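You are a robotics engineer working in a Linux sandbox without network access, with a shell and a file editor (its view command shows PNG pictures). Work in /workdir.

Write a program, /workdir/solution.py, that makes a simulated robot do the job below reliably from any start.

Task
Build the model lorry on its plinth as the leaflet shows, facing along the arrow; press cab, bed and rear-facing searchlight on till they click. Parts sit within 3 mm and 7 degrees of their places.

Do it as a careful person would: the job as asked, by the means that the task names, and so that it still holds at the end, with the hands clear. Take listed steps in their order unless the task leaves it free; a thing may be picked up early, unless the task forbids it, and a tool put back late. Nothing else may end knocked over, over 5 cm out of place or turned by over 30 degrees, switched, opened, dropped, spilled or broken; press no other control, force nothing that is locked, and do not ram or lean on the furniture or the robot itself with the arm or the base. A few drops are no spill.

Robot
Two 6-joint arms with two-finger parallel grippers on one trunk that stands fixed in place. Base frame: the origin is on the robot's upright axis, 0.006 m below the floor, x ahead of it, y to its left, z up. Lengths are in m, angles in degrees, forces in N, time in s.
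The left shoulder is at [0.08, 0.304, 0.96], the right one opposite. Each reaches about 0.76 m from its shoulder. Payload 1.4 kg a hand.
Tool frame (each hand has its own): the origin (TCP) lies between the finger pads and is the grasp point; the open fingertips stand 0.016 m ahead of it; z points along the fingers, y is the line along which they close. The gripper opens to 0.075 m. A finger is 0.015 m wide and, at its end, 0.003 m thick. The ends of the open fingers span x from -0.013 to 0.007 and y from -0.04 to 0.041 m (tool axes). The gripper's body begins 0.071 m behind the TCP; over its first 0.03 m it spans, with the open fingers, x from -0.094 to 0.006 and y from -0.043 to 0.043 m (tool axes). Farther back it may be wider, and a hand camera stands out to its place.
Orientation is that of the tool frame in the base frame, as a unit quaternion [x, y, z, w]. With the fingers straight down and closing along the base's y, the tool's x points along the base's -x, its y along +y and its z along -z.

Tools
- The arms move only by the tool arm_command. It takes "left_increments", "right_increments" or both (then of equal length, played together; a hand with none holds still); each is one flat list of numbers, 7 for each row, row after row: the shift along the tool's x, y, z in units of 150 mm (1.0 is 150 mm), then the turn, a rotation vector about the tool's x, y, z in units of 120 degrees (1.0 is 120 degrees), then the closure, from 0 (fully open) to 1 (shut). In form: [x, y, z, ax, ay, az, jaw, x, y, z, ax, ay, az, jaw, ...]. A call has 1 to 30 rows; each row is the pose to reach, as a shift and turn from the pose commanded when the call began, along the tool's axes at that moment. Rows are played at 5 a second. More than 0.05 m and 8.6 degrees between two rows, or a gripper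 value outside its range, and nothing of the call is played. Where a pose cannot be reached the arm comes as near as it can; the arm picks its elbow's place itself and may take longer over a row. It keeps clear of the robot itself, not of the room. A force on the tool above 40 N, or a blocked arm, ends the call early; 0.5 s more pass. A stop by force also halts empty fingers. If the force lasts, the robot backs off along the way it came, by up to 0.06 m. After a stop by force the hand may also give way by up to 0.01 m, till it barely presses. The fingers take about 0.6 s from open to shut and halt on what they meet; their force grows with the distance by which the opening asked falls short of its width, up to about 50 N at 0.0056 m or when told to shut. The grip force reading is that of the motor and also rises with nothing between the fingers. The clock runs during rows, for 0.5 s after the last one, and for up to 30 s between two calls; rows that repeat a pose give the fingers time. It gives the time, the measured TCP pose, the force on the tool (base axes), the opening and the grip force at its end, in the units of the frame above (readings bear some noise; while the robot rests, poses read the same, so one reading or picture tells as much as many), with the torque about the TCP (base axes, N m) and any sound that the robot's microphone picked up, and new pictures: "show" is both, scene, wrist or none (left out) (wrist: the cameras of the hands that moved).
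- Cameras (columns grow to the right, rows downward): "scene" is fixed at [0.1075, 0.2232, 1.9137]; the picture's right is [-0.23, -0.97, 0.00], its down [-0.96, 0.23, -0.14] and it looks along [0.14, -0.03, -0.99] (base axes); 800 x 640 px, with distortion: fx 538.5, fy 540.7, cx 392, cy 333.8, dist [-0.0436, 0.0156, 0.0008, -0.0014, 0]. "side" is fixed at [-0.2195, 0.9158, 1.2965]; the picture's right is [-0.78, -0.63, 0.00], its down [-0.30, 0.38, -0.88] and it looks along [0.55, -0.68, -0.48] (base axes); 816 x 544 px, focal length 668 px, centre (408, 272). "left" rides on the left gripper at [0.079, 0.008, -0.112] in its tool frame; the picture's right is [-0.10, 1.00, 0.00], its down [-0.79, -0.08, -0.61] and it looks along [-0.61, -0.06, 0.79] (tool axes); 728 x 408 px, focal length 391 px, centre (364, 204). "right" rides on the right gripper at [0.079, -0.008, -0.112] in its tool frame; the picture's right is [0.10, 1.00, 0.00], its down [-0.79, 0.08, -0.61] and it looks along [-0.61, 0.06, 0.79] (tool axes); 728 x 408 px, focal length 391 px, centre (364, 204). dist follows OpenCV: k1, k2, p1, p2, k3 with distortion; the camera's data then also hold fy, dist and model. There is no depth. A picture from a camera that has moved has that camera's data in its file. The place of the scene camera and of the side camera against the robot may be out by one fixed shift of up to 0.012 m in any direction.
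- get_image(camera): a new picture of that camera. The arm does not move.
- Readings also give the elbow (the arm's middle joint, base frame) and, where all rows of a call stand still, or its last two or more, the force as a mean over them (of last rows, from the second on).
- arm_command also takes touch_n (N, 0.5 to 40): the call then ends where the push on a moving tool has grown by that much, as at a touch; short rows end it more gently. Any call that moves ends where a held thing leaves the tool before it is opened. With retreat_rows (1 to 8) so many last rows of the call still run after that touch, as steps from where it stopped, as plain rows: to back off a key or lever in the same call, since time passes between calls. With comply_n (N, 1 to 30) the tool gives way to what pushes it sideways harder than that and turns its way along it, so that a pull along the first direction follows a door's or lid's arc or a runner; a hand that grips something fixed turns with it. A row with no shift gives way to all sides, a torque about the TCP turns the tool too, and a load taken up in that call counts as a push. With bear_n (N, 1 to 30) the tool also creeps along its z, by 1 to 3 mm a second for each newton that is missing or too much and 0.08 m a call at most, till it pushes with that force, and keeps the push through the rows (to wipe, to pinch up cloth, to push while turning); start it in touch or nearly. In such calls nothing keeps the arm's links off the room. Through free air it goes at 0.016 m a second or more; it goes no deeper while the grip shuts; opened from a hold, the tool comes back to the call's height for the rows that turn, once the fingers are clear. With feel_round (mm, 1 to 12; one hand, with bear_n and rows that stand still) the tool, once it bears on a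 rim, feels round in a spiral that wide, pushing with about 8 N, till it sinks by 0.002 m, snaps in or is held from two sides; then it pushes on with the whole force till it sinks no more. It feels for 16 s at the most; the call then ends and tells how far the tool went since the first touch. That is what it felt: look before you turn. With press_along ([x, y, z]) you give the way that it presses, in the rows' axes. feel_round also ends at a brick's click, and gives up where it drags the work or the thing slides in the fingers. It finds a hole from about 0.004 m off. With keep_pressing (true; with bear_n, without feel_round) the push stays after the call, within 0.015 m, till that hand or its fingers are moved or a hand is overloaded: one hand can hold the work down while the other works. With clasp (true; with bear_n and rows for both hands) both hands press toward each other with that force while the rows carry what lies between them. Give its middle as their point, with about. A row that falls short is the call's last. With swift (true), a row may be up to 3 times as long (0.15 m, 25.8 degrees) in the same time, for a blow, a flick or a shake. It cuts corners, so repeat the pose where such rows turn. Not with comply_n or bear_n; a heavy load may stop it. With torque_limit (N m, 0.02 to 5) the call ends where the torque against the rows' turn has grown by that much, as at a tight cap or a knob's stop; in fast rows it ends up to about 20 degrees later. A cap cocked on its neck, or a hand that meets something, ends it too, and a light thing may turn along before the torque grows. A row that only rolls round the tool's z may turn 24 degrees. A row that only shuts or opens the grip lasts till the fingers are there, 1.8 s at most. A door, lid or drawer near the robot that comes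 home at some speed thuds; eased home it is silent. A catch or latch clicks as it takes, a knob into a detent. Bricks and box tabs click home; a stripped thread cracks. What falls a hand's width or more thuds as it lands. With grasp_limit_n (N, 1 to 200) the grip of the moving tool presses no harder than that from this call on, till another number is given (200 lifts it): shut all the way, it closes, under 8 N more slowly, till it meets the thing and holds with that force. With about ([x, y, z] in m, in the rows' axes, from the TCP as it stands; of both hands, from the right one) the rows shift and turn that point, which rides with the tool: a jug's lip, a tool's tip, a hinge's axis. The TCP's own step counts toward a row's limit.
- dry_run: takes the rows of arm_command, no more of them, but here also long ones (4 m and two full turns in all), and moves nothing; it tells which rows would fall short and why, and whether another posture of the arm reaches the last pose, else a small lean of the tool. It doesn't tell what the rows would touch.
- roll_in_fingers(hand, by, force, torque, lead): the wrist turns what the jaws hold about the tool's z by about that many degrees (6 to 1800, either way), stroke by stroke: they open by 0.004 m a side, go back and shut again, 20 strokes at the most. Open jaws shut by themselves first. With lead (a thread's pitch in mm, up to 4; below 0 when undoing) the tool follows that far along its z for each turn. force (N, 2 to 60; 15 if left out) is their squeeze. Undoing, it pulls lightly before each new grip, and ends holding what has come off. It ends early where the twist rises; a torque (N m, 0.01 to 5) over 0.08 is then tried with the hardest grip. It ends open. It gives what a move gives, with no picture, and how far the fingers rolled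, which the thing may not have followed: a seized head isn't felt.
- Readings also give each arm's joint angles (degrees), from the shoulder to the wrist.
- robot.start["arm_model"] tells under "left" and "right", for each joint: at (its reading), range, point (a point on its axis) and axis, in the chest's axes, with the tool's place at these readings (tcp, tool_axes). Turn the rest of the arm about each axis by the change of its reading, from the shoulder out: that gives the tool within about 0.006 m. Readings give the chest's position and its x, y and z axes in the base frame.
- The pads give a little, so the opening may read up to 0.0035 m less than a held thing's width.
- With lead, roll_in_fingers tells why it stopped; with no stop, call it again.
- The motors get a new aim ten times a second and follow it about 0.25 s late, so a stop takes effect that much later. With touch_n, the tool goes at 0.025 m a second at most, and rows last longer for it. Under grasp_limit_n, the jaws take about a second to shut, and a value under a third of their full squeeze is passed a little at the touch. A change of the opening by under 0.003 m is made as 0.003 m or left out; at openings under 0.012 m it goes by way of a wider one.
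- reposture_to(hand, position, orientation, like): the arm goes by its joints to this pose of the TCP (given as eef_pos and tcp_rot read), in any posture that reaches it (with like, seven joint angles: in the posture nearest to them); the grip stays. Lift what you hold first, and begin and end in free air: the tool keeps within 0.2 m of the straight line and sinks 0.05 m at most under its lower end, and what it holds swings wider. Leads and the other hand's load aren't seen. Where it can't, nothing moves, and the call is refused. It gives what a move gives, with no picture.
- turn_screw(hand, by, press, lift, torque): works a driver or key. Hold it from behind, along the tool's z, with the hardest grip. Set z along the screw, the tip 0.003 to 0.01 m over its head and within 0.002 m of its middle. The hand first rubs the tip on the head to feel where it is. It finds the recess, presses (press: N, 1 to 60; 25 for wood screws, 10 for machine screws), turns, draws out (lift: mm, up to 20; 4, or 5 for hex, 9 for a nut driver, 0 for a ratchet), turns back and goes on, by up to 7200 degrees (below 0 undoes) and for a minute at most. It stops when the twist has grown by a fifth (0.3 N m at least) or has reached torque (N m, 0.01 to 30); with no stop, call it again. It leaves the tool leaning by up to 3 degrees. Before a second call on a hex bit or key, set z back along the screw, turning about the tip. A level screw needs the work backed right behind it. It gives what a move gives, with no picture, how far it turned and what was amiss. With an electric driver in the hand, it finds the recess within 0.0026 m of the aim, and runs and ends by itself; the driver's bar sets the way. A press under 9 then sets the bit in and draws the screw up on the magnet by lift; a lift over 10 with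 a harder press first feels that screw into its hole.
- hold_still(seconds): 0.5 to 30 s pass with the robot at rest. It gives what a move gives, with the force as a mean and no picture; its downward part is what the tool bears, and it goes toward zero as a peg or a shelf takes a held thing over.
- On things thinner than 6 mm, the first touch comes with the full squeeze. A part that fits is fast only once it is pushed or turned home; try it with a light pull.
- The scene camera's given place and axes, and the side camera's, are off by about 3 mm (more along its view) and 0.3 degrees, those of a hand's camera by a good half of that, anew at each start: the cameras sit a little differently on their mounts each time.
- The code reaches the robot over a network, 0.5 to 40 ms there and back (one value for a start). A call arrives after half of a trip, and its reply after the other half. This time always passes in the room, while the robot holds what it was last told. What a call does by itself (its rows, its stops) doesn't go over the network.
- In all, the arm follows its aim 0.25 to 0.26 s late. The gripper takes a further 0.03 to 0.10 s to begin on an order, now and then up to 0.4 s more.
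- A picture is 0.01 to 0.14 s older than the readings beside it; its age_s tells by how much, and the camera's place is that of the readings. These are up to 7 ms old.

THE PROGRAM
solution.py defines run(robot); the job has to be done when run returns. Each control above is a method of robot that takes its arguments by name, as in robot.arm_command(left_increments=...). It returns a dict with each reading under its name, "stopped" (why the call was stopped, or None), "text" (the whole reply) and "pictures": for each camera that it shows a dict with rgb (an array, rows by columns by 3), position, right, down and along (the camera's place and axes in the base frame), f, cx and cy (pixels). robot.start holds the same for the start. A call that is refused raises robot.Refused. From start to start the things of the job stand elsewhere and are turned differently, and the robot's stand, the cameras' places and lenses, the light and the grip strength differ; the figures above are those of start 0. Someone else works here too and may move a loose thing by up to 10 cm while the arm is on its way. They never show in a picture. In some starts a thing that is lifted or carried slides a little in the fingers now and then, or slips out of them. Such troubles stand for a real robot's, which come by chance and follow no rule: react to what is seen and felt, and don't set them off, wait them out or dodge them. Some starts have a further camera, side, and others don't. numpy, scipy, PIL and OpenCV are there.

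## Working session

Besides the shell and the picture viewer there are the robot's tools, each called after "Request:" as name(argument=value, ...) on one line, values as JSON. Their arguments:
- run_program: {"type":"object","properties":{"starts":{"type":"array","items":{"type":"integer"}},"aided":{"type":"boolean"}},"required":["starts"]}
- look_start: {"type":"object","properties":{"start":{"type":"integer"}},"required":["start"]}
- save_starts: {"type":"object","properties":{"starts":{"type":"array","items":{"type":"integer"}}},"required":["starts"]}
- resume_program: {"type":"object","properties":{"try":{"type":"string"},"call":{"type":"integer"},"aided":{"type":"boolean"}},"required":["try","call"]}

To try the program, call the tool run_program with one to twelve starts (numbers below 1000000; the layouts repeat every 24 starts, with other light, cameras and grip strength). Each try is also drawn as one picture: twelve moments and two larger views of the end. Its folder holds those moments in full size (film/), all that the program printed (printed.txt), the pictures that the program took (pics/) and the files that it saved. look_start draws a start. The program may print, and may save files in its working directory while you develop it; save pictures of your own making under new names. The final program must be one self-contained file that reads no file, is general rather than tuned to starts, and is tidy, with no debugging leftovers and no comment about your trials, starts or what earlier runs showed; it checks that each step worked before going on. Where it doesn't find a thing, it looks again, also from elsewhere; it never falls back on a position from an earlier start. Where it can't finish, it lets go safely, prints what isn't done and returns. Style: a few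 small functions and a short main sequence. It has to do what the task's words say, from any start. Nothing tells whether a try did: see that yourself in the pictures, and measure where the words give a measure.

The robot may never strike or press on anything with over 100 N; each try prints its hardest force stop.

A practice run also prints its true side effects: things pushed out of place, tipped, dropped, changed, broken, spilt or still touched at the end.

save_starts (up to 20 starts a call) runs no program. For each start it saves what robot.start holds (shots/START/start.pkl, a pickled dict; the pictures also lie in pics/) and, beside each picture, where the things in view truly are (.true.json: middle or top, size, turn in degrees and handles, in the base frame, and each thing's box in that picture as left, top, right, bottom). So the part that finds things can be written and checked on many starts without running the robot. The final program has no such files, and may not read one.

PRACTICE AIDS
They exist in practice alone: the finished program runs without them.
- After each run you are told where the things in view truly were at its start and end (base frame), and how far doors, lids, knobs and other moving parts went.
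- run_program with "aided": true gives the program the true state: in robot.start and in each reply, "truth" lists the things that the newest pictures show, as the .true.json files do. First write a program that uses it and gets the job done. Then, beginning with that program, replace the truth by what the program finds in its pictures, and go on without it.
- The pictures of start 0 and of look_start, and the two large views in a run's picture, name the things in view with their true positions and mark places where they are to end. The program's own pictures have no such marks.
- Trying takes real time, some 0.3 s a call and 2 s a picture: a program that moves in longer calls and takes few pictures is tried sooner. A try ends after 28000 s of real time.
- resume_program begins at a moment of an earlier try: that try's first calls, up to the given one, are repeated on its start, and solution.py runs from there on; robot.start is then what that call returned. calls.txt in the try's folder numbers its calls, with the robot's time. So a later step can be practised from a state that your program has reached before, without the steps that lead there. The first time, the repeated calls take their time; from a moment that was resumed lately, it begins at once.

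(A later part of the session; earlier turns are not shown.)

```bash
cd /workdir && cat exp_weak.py && cat build.py && wc -l src/*.py && cat src/i_work.py
```

```text
import sys as _sys
_press=press
def press(arm):
    f=_sys._getframe(1)
    if f.f_code.co_name!='insert':
        _w('AGAIN strength',round(arm.strength(arm.T)),'lean',round(np.degrees(np.arccos(-arm.T[2,2]))),arm.gap,f.f_locals['seat'].miss*DEG); return _press(arm)
    seat=f.f_locals['seat']; before=arm.clicks
    for low, high in itertools.pairwise(np.arange(4,19,2.)):
        if seat.miss[2]<4.0 or arm.clicks>before: break
        arm.bear(shift(0, 0, -0.5) @ arm.T, np.linspace(low, high, 4)[:, None] * -Z)
    _w('WEAK',low)
    return arm.clicks>before
import glob,sys,re
# build.py [experiment.py | final]
src=''.join(open(f).read() for f in sorted(glob.glob('/workdir/src/[a-z]_*.py')))
arg=sys.argv[1] if len(sys.argv)>1 else ''
if arg=='final': src=re.sub(r'^ *trace\(.*\n','',src,flags=re.M).rstrip()+'\n'
else: src+='\n\n'+(open(arg).read() if arg else '')+'\n\n'+open('/workdir/tracer.py').read()
compile(src,'s','exec'); open('/workdir/solution.py','w').write(src); print(src.count('\n'),'lines')
   209 src/a_geo.py
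   171 src/b_parts.py
   312 src/c_vision.py
   105 src/d_frames.py
   294 src/e_arm.py
   120 src/f_bench.py
   353 src/g_plan.py
   164 src/h_look.py
   455 src/i_work.py
    11 src/z_main.py
  2194 total
# ---------------------------------------------------------------- handling the parts

PADS = np.array([-1, 0, 10])
SLIDE = spread((4, 0.1, 4), (0.5, 8, 0.4))
SEARCH_OFFSETS = [(0, 0), (0, 0), (0, 0.9), (0, -0.9), (0.9, 0), (-0.9, 0), (0, 0)]


class Seat:
    """Where a part belongs on its carrier, and how it gets there.

    It enters `depth` above its place, by an opening of half length `span` that lies `foot` above its own
    origin, and has to be aimed within about `within` along and across the carrier. Next to a close neighbour
    it comes down ahead (`aside` 1) or behind (-1). One that `snaps` is pressed on till it clicks.
    A board may enter at a slant, and slides upright once it is let go.
    """

    def __init__(self, name, carrier, local, depth, span, foot=0.0, within=(0.55, 0.55), aside=0, snaps=False, part=None):
        self.name, self.carrier, self.local, self.depth, self.span = name, carrier, local, depth, span
        self.foot, self.within, self.aside, self.snaps = foot, within, aside, snaps
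        self.part, self.clicked, self.earlier = part, False, []
        self.slants = [rocked(angle, -12) for angle in range(-15, 16, 3)] if "board" in name else [SAME]

    @property
    def T(self):
        return self.carrier.T @ self.local

    @property
    def miss(self):
        """The step from the seat to its part, in the carrier's axes."""
        return between(self.local, inv(self.carrier.T) @ self.part.like(self.T))

    def holds(self, mm, degrees, sideways=0):
        """Whether the part is this near, with more leeway sideways; till it has clicked, it rests a little higher."""
        miss = self.miss
        high = miss[2] - np.clip(miss[2], 0, 3) * (self.snaps and not self.clicked)
        return norm(miss[:2]) < mm + sideways and abs(high) < mm and np.degrees(norm(miss[3:])) < degrees

    @property
    def filled(self):
        return self.part.parent is self.carrier and self.holds(20, 15)

    @property
    def done(self):
        return self.filled and (self.clicked or not self.snaps)

    def outlook(self, bench):
        """What each hold will cost at the pick and at the seat, once the parts before this one are on."""
        with supposing({seat.part: (seat.carrier, seat.local) for seat in self.earlier}):
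            return pick_costs(bench, self.part)[0], seat_costs(bench, self)[0]

    def effort(self, first, last):
        """The cost of the easiest way here; a board does not stand by itself for a change of grip."""
        return np.minimum((first + last).min(-1), first.min(-1) + last.min() + (np.inf if "board" in self.name else 10))


def leaflet_steps(bench):
    base, frame, bed_ = bench["plinth"], bench["chassis"], bench["bed"]
    seats = [*[Seat("axle", base, shift(x, 0.4, 21), 1.5, 30, -21, (0.6, 0.6)) for x in (AXLES[0], AXLES[2], AXLES[1])],
             Seat("chassis", base, shift(0, 0, 40.4), 12, 80, -25, (0.7, 0.7)),
             Seat("bonnet", frame, shift(75.9), 8.1, 20),
             Seat("radiator", frame, shift(107.4), 8.1, 20, aside=1),
             Seat("cab", frame, shift(28.3), 8.1, 20, aside=-1, snaps=True),
             Seat("bed", frame, shift(-59.3), 8.1, 30, aside=-1, snaps=True),
             Seat("spare wheel", bed_, shift(-18.55, 0, 23.1), 18.4, 3, -7),
             *[Seat("side board", bed_, shift(2.85, y, 30.1), 16, 50, -14, (0.9, 0.6), aside=-1) for y in both(40.25)],
             Seat("tail board", bed_, shift(-54, 0, 30.1) @ turn(Z, 90), 16, 33, -14, (0.6, 0.9)),
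             Seat("searchlight", bed_, shift(23.65, 0, 32), 8.3, 12, snaps=True)]
    for k, seat in enumerate(seats):
        seat.earlier = seats[:k]
        left = [thing for thing in bench.all(seat.name) if all(thing is not other.part for other in seats)]
        seat.part = min(left, key=lambda thing: norm(thing.centre - apply(base.T, seat.local[:3, 3])))
    return seats


def table_seat(bench, part, T):
    return Seat(part.name, bench.table, inv(bench.table.T) @ T, 0, 40, within=(4, 4), part=part)


def backward(tool):
    """Directions in which open fingers can leave a part."""
    return [-(tool @ turn(Y, angle))[:3, 2] for angle in (0, 30, -30)]


def tolerance(mm, degrees, axes=SAME):
    return np.linalg.inv(np.sqrt(spread(mm, degrees))) @ np.kron(np.eye(2), axes[:3, :3].T)


def about_pads(part, cov):
    """The uncertainty of a held part that may move so much about the finger pads."""
    carry = lever(part.local[:3, 3] - PADS)
    return carry @ cov @ carry.T


def see_held(bench, arm, part, picture):
    """Measures how a part sits in the fingers."""
    if arm.gap < 1:
        raise Trouble(f"the {part.name} slipped out")
    part.loosen(about_pads(part, spread((0.15, 0.02, 0.15), (0.05, 0.4, 0.05))))
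    return bench.see(picture, part, {part: about_pads(part, SLIDE)})


def pick(bench, part, move):
    """Takes a part from where it lies, or by way of the other hand."""
    arm = move.arm
    if move.offer:
        pick(bench, part, move.offer)
        travel(bench, move.offer.arm, joints_for(move.offer.arm.base, move.offer.end @ move.offer.grip.tool))
        grasp(bench, part, move, part.like(move.start))
        let_go(bench, move.offer.arm)
        park(bench, move.offer.arm)
    else:
        park(bench, bench.other(arm))
        grasp(bench, part, move, move.start)
        arm.glide(way_out(bench, arm, arm.T, [Z]), 5)
    see_held(bench, arm, part, bench.snap(arm))


def grasp(bench, part, move, start):
    """Brings the open fingers round a part, watching it on the way, and shuts them."""
    arm, hold = move.arm, inv(part.T) @ start @ move.grip.tool
    arm.opening = roomy_opening(bench, arm, part.T @ hold, move.grip.opening)
    arm.open_to(arm.opening)
    outside = way_out(bench, arm, part.T @ hold, backward(part.T @ hold))
    travel(bench, arm, joints_for(arm.base, outside))
    for goal, mm in ((inv(part.T) @ outside, (3, 2, 5)), (hold, (2, 1.5, 2)), (hold, (1.8, 1.2, 1.8))):
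        picture, before = bench.snap(arm), part.T
        if part.parent is bench.block:
            bench.see(picture, bench.block)
            part.loosen(SLOT_PLAY / 4)
        if bench.see(picture, part, least=0.3) is False or apart(before, part.T)[0] > 10:
            raise Trouble(f"the {part.name} is not where it was")
        if apart(arm.T, part.T @ goal)[0] > 8:
            arm.glide(part.T @ goal, 6)
        arm.settle(part.T @ goal, tolerance(mm, (2, 2.5, 2), arm.T), 10)
    if apart(arm.T, part.T @ hold)[0] > 7:
        raise Trouble(f"the fingers do not get round the {part.name}")
    arm.opening = move.grip.opening
    arm.open_to(move.grip.width + 3)
    arm.open_to(0)
    trace("gripped", arm.gap, move.grip.width, between(hold, inv(part.T) @ arm.T) * DEG)
    if not -4 < arm.gap - move.grip.width < 3:
        raise Trouble(f"the grip on the {part.name} failed")
    planned = move.grip.tool @ shift(*PADS)
    slid = between(SAME, inv(planned) @ inv(part.like(arm.T @ inv(move.grip.tool))) @ arm.T @ shift(*PADS)) * (1, 0, 1, 0, 1, 0)
    part.attach(arm, arm.T @ shift(*PADS) @ inv(planned @ nudged(SAME, slid)), 0)
    part.loosen(about_pads(part, spread((0.6, 0.15, 0.6), (0.3, 1.2, 0.25))))
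    part.astray = False


def see_carrier(bench, arm, seat, picture):
    """Measures what a part is to sit on; the lorry has a little play on its plinth."""
    if seat.carrier is bench.table:
        return None
    doubts = {arm: 2 * ARM_DOUBT}
    if seat.carrier in (bench["chassis"], bench["bed"]):
        play = spread((0.3, 0.25, 0.02), (0.02, 0.02, 0.12))
        bench["chassis"].loosen(play)
        doubts[bench["chassis"]] = 50 * play
    return bench.see(picture, seat.carrier, doubts)


def measure(bench, eyes, seat):
    """Sees the held part and its carrier together, with the camera of its own hand and of the one that watches."""
    part, holder = seat.part, seat.part.parent
    for arm in eyes:
        picture = bench.snap(arm)
        if arm is holder:
            see_held(bench, arm, part, picture)
        see_carrier(bench, arm, seat, picture)
        if arm is not holder:
            bench.see(picture, part, {part: about_pads(part, SLIDE) / 2, holder: ARM_DOUBT})


def hover(arm, seat, tool, height=3.5, laxity=1):
    """Settles above the seat's entry, on the arc by which the shoulder will lower the part."""
    entry = shift(0, 0, seat.depth) @ tool
    foot = seat.T[:3, 3] + (seat.depth + seat.foot) * Z
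    arc = arm.jacobian(arm.joints, foot)[:3, 1]
    shear = np.eye(6)
    shear[:2, 2] = -arc[:2] / arc[2]
    tilt, within = min(2.2, 90 / seat.part.shape.hull.radius), np.multiply(seat.within, laxity)
    weights = tolerance((*within, 2.2), (tilt, tilt, np.degrees(within.min() / seat.span)), seat.carrier.T)
    return arm.settle(shift(*height * arc / arc[2]) @ entry, weights @ shear @ lever(foot - entry[:3, 3]))


def push(force, sway=0.0):
    """Forces that grow to a downward push and then sway round."""
    rising = [(0, 0, -force * k / 4) for k in (0, 0.5, 1, 2, 3, 4)]
    circling = [(sway * np.cos(a), sway * np.sin(a), -force) for a in np.arange(8 if sway else 0) * np.pi / 4]
    return np.array(rising + circling + rising[-1:])


def lower(arm, seat, tool):
    """Lowers the hovering part, shakes it where it catches, and pushes it lightly once it has entered."""
    trace("hover", seat.miss * DEG)
    arm.sink(seat.miss[2] - seat.depth + 3.5)
    for _ in range(3):
        if seat.miss[2] > seat.depth + 1:
            arm.sink(4)
    trace("sunk", seat.miss * DEG)
    if seat.miss[2] > max(seat.depth - 2.5, 1):
        arm.sink(5, 24 if seat.depth > 2 else 0)
        trace("shaken", seat.miss * DEG)
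    for force in (5, 7):
        if 1.5 < seat.miss[2] < seat.depth - 0.5:
            arm.bear(tool, push(force, 1.5))
            trace("bore", seat.miss * DEG)


def insert(bench, arm, seat, end):
    """Carries the part over its seat and lowers it in, anew where it lands on the rim; returns the arms that look on."""
    part, eyes = seat.part, [arm]
    slant, twin = min(itertools.product(seat.slants, part.kind.twins), key=lambda way: apart(seat.T @ way[0] @ way[1], end)[1])

    def tool(x=0.0, y=0.0, z=0.0):
        return shift(*seat.carrier.T[:3, :3] @ (x, y, z)) @ seat.T @ slant @ twin @ inv(part.local)

    travel(bench, arm, joints_for(arm.base, way_out(bench, arm, tool(8 * seat.aside, 0, seat.depth), [Z])))
    if seat.depth:
        eyes = post_watcher(bench, arm, tool(z=seat.depth + 4), [part, seat.carrier], apply(seat.T, (seat.depth + seat.foot) * Z))
    measure(bench, eyes, seat)
    if clearance(bench, arm, joints_for(arm.base, tool()[None]), arm.gap, [part, *bench.on(part), *bench.arms])[0] < -5:
        raise Trouble(f"the grip on the {part.name} leaves the hand no room")
    if seat.aside:
        arm.glide(tool(8 * seat.aside, 0, seat.depth + 8), 5)
        measure(bench, eyes, seat)
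        hover(arm, seat, tool(3 * seat.aside), 5, 2)
    for attempt, (x, y) in enumerate(SEARCH_OFFSETS):
        if attempt or not seat.aside:
            arm.glide(tool(seat.aside, 0, seat.depth + 7), 5)
        for _ in range(4):
            measure(bench, eyes, seat)
            if not hover(arm, seat, tool(x + 0.3 * seat.aside, y)):
                break
        clicks = arm.clicks
        lower(arm, seat, tool())
        measure(bench, eyes, seat)
        trace("LOWERED", part.name, attempt, seat.miss * DEG)
        if seat.snaps and arm.clicks == clicks and (seat.holds(2.5, 6) or norm(seat.miss[:2]) < 1.3) and not press(arm):
            arm.relax()
            measure(bench, eyes, seat)
            trace("UNCLICKED", seat.miss * DEG)
        seat.clicked = bool(seat.snaps) and arm.clicks > clicks
        entered = apart(slant, SAME)[1] > 1 and seat.miss[2] < seat.depth - 4 and norm(seat.miss[:2]) < 5
        if seat.clicked or entered or seat.holds(2.5, 6) or (not seat.depth and (attempt or seat.miss[2] < 3)):
            return eyes
    raise Trouble(f"the {part.name} does not go in")


def press(arm):
    """Pushes down harder and harder, as far as the wrist can, till a click is heard."""
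    before, start = arm.clicks, arm.T
    for low, high in itertools.pairwise(np.linspace(4, arm.strength(start), 8)):
        arm.bear(shift(0, 0, -0.5) @ arm.T, np.linspace(low, high, 4)[:, None] * -Z)
        trace("pressed", high, between(start, arm.T) * DEG, _D.last[arm.side + "_wrist_force"])
        if arm.clicks > before or apart(start, arm.T)[0] > 9:
            break
    return arm.clicks > before


def press_again(bench, seat):
    """Takes a stronger grip on a part that sits in its seat but has not clicked, and presses it on."""
    move = plan_press(bench, seat.part)
    arm, clicks = move.arm, move.arm.clicks
    park(bench, bench.other(arm))
    grasp(bench, seat.part, move, move.start)
    arm.bear(seat.T @ inv(seat.part.local), push(7, 1.5))
    seat.clicked = arm.clicks > clicks or press(arm)
    arm.mishaps += [] if seat.clicked else [arm.T]
    let_go(bench, arm)
    check(bench, [arm], seat)


def let_go(bench, arm):
    """Opens the fingers as far as they were before the grip and takes the hand clear."""
    arm.relax()
    for part in bench.on(arm):
        part.attach(bench.table, part.T, spread(1, 2))
    arm.open_to(min(arm.gap + 4, arm.opening))
    arm.open_to(arm.opening and roomy_opening(bench, arm, arm.T, arm.opening))
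    arm.glide(way_out(bench, arm, arm.T, backward(arm.T) + [Z]), 5)


def check(bench, eyes, seat):
    """Looks whether the part sits in its seat, and if so makes it one with its carrier."""
    part, seen = seat.part, []
    for arm in eyes:
        picture = bench.snap(arm)
        seen.append([see_carrier(bench, arm, seat, picture), bench.see(picture, part, {part: PLACE_DOUBT + spread((0, 0, 5), 3)})])
    trace("PLACED", part.name, seen, "lorry", (bench["chassis"].parent is bench["plinth"]) and between(SAME, bench["chassis"].local)[[0, 1, 5]] * (1, 1, 57.3), seat.miss * DEG)
    if seat.clicked or (any(map(all, seen)) and seat.holds(2.7, 6.5, 1.5 * (seat.depth > 2))):
        snug = seat.clicked if seat.snaps else seat.carrier is bench["chassis"]
        part.attach(seat.carrier, seat.T if snug else part.T, spread(0.2, 0.3))


def set_aside(bench, arm, part):
    """Puts a held part down: a board in its slot if the grip allows, anything else on bare table or else just above it."""
    hold = arm, Grip(inv(part.local), arm.gap, 0)
    arm.glide(way_out(bench, arm, arm.T, [Z]), 5)
    park(bench, bench.other(arm))
    slot = [Seat(part.name, bench.block, bench.slots[part], 9.3, 30, -14, (3, 0.7), part=part)] if part in bench.slots else []
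    free = [T for T, cost in zip(*free_places(bench, part)) if cost < 4]
    for seats in filter(None, [slot, *([table_seat(bench, part, shift(0, 0, rise) @ T) for T in free] for rise in (0, 6, 15, 40))]):
        places = np.array([seat.T for seat in seats])[:, None] @ part.kind.twins
        (cost,), (end,) = grip_costs(bench, part, places.reshape(-1, 4, 4), [hold])
        if np.isfinite(cost):
            insert(bench, arm, min(seats, key=lambda seat: min(sum(apart(seat.T @ twin, end)) for twin in part.kind.twins)), end)
            return let_go(bench, arm)
    raise Trouble(f"no place to put the {part.name} down")


def free_hands(bench):
    """After a mishap, empties the hands and takes them clear of things."""
    for arm in sorted(bench.arms, key=lambda arm: len(bench.on(arm))):
        for part in bench.on(arm):
            arm.relax()
            if arm.gap < 1:
                part.lose()
            else:
                set_aside(bench, arm, part)
        if clearance(bench, arm, arm.joints[None], arm.gap)[0] < 10:
            let_go(bench, arm)


def carry_over(bench, thing, move):
    """Moves a thing from one place on the table to another."""
    thing.home = thing.home or table_seat(bench, thing, thing.T)
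    pick(bench, thing, move)
    insert(bench, move.arm, table_seat(bench, thing, move.end), move.end)
    let_go(bench, move.arm)


def bring(bench, seat):
    """Moves the part into its seat, or to where it can be gripped better."""
    move = plan(bench, seat)
    if not move.final or seat.carrier is bench.table:
        return carry_over(bench, seat.part, move)
    pick(bench, seat.part, move)
    eyes = insert(bench, move.arm, seat, move.end)
    let_go(bench, move.arm)
    check(bench, eyes, seat)
    park(bench, bench.other(move.arm))


def review(bench, seats):
    """Looks whether the parts that sit loose and uncovered are still in their seats; any other has to be seen to again."""
    covered = bench.all("axle") if bench["chassis"].parent is bench["plinth"] else []
    loose = [seat for seat in seats if seat.filled and not (seat.clicked or seat.part in covered or bench.on(seat.part))]
    bench.in_doubt, parts = False, [seat.part for seat in loose]
    if loose:
        arm, picture = look_at(bench, np.concatenate([part.corners for part in parts]), 260, without=parts)
        for seat in loose:
            see_carrier(bench, arm, seat, picture)
            if bench.see(picture, seat.part, least=0.3) is False or not seat.holds(3.5, 8, 1.5):
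                trace("REVIEWED", seat.name, seat.miss * DEG)
                seat.part.attach(bench.table, seat.part.T, spread(1, 2))


def advance(bench, goal):
    """Does whatever comes next on the way to a seat, going by where the parts are seen; returns whether that seat is done."""
    seats = [*goal.earlier, goal]
    if bench.in_doubt:
        with contextlib.suppress(Trouble):
            review(bench, goal.earlier)
    seat = next((seat for seat in seats if not seat.done), goal)
    if not seat.filled:
        survey(bench)
        arm = inspect(bench, seat.part)
        if seat.depth and seat.holds(12, 20):
            check(bench, [arm], seat)
    if not seat.filled:
        bring(bench, seat)
    if seat.filled and not seat.done:
        press_again(bench, seat)
    return all(seat.done for seat in seats)


def awkward(bench, thing, seats):
    """Whether the block stands where its boards are hard to fit from, or a part where the lorry will hem it in."""
    if thing is bench.block:
        return any(seat.effort(*seat.outlook(bench)) > 21 for seat in seats)
    return seats[0].outlook(bench)[0].min() > pick_costs(bench, thing)[0].min() + 6


def make_handy(bench, thing, seats):
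    """Moves a thing to a better place on the table, if it needs one to go on to these seats."""
    survey(bench)
    inspect(bench, thing)
    if awkward(bench, thing, seats):
        carry_over(bench, thing, plan_shift(bench, thing, seats))
    return True


def persist(bench, step, *details, tries=10):
    """Repeats a step, through mishaps, till it reports success; returns whether it did."""
    for arm in bench.arms:
        arm.caution, arm.mishaps = 1, []
    for _ in range(tries):
        try:
            free_hands(bench)
            if step(bench, *details):
                return True
        except (Trouble, bench.robot.Refused, ValueError, IndexError, cv2.error) as trouble:
            trace("TROUBLE", trouble)
            print(f"Setback: {trouble}")
            bench.in_doubt = True
            for arm in bench.arms:
                arm.mishaps.append(arm.T)
    return False


def clear_plinth(bench, seats):
    """Sees to the parts that lie close to the plinth while they are still easy to reach."""
    base = bench["plinth"]
    for seat in seats[4:]:
        if seat.part.parent is bench.table and base.shape.hull.box_distance(apply(inv(base.T), seat.part.corners)).min() < 60:
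            persist(bench, make_handy, seat.part, [seat], tries=3)


def build(bench, seats):
    """Mounts the parts in their order, as far as that works; the boards' block ends where it stood."""
    boards = [seat for seat in seats if "board" in seat.name]
    for seat in seats:
        if seat is boards[0]:
            persist(bench, make_handy, bench.block, boards, tries=7)
        if not persist(bench, advance, seat):
            break
    else:
        bench.in_doubt = True
        persist(bench, advance, seats[-1])
    if bench.block.home and not persist(bench, advance, bench.block.home):
        print("Not done: putting the slotted block back")


def clear_hands(bench):
    """Leaves both hands empty and away from the table."""
    if not persist(bench, lambda _: True, tries=3):
        for arm in bench.arms:
            for part in bench.on(arm):
                with contextlib.suppress(Trouble, bench.robot.Refused):
                    arm.glide(shift(0, 0, -drop_height(bench, part)) @ arm.T, 5)
                with contextlib.suppress(Trouble, bench.robot.Refused):
                    let_go(bench, arm)
    for arm in bench.arms:
        persist(bench, park, arm, tries=2)


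def drop_height(bench, part):
    """How far a held part is above whatever lies under it."""
    drops = np.arange(0, 400, 2)
    poses = np.array([shift(0, 0, -drop) @ part.T for drop in drops])
    gaps = least_gaps([(skin_of(part.kind), poses, 0)], bench.bodies([part, *bench.on(part), *bench.arms]), bench.table.T[2, 3], 5)
    return drops[(gaps < 0.5).argmax()]
```

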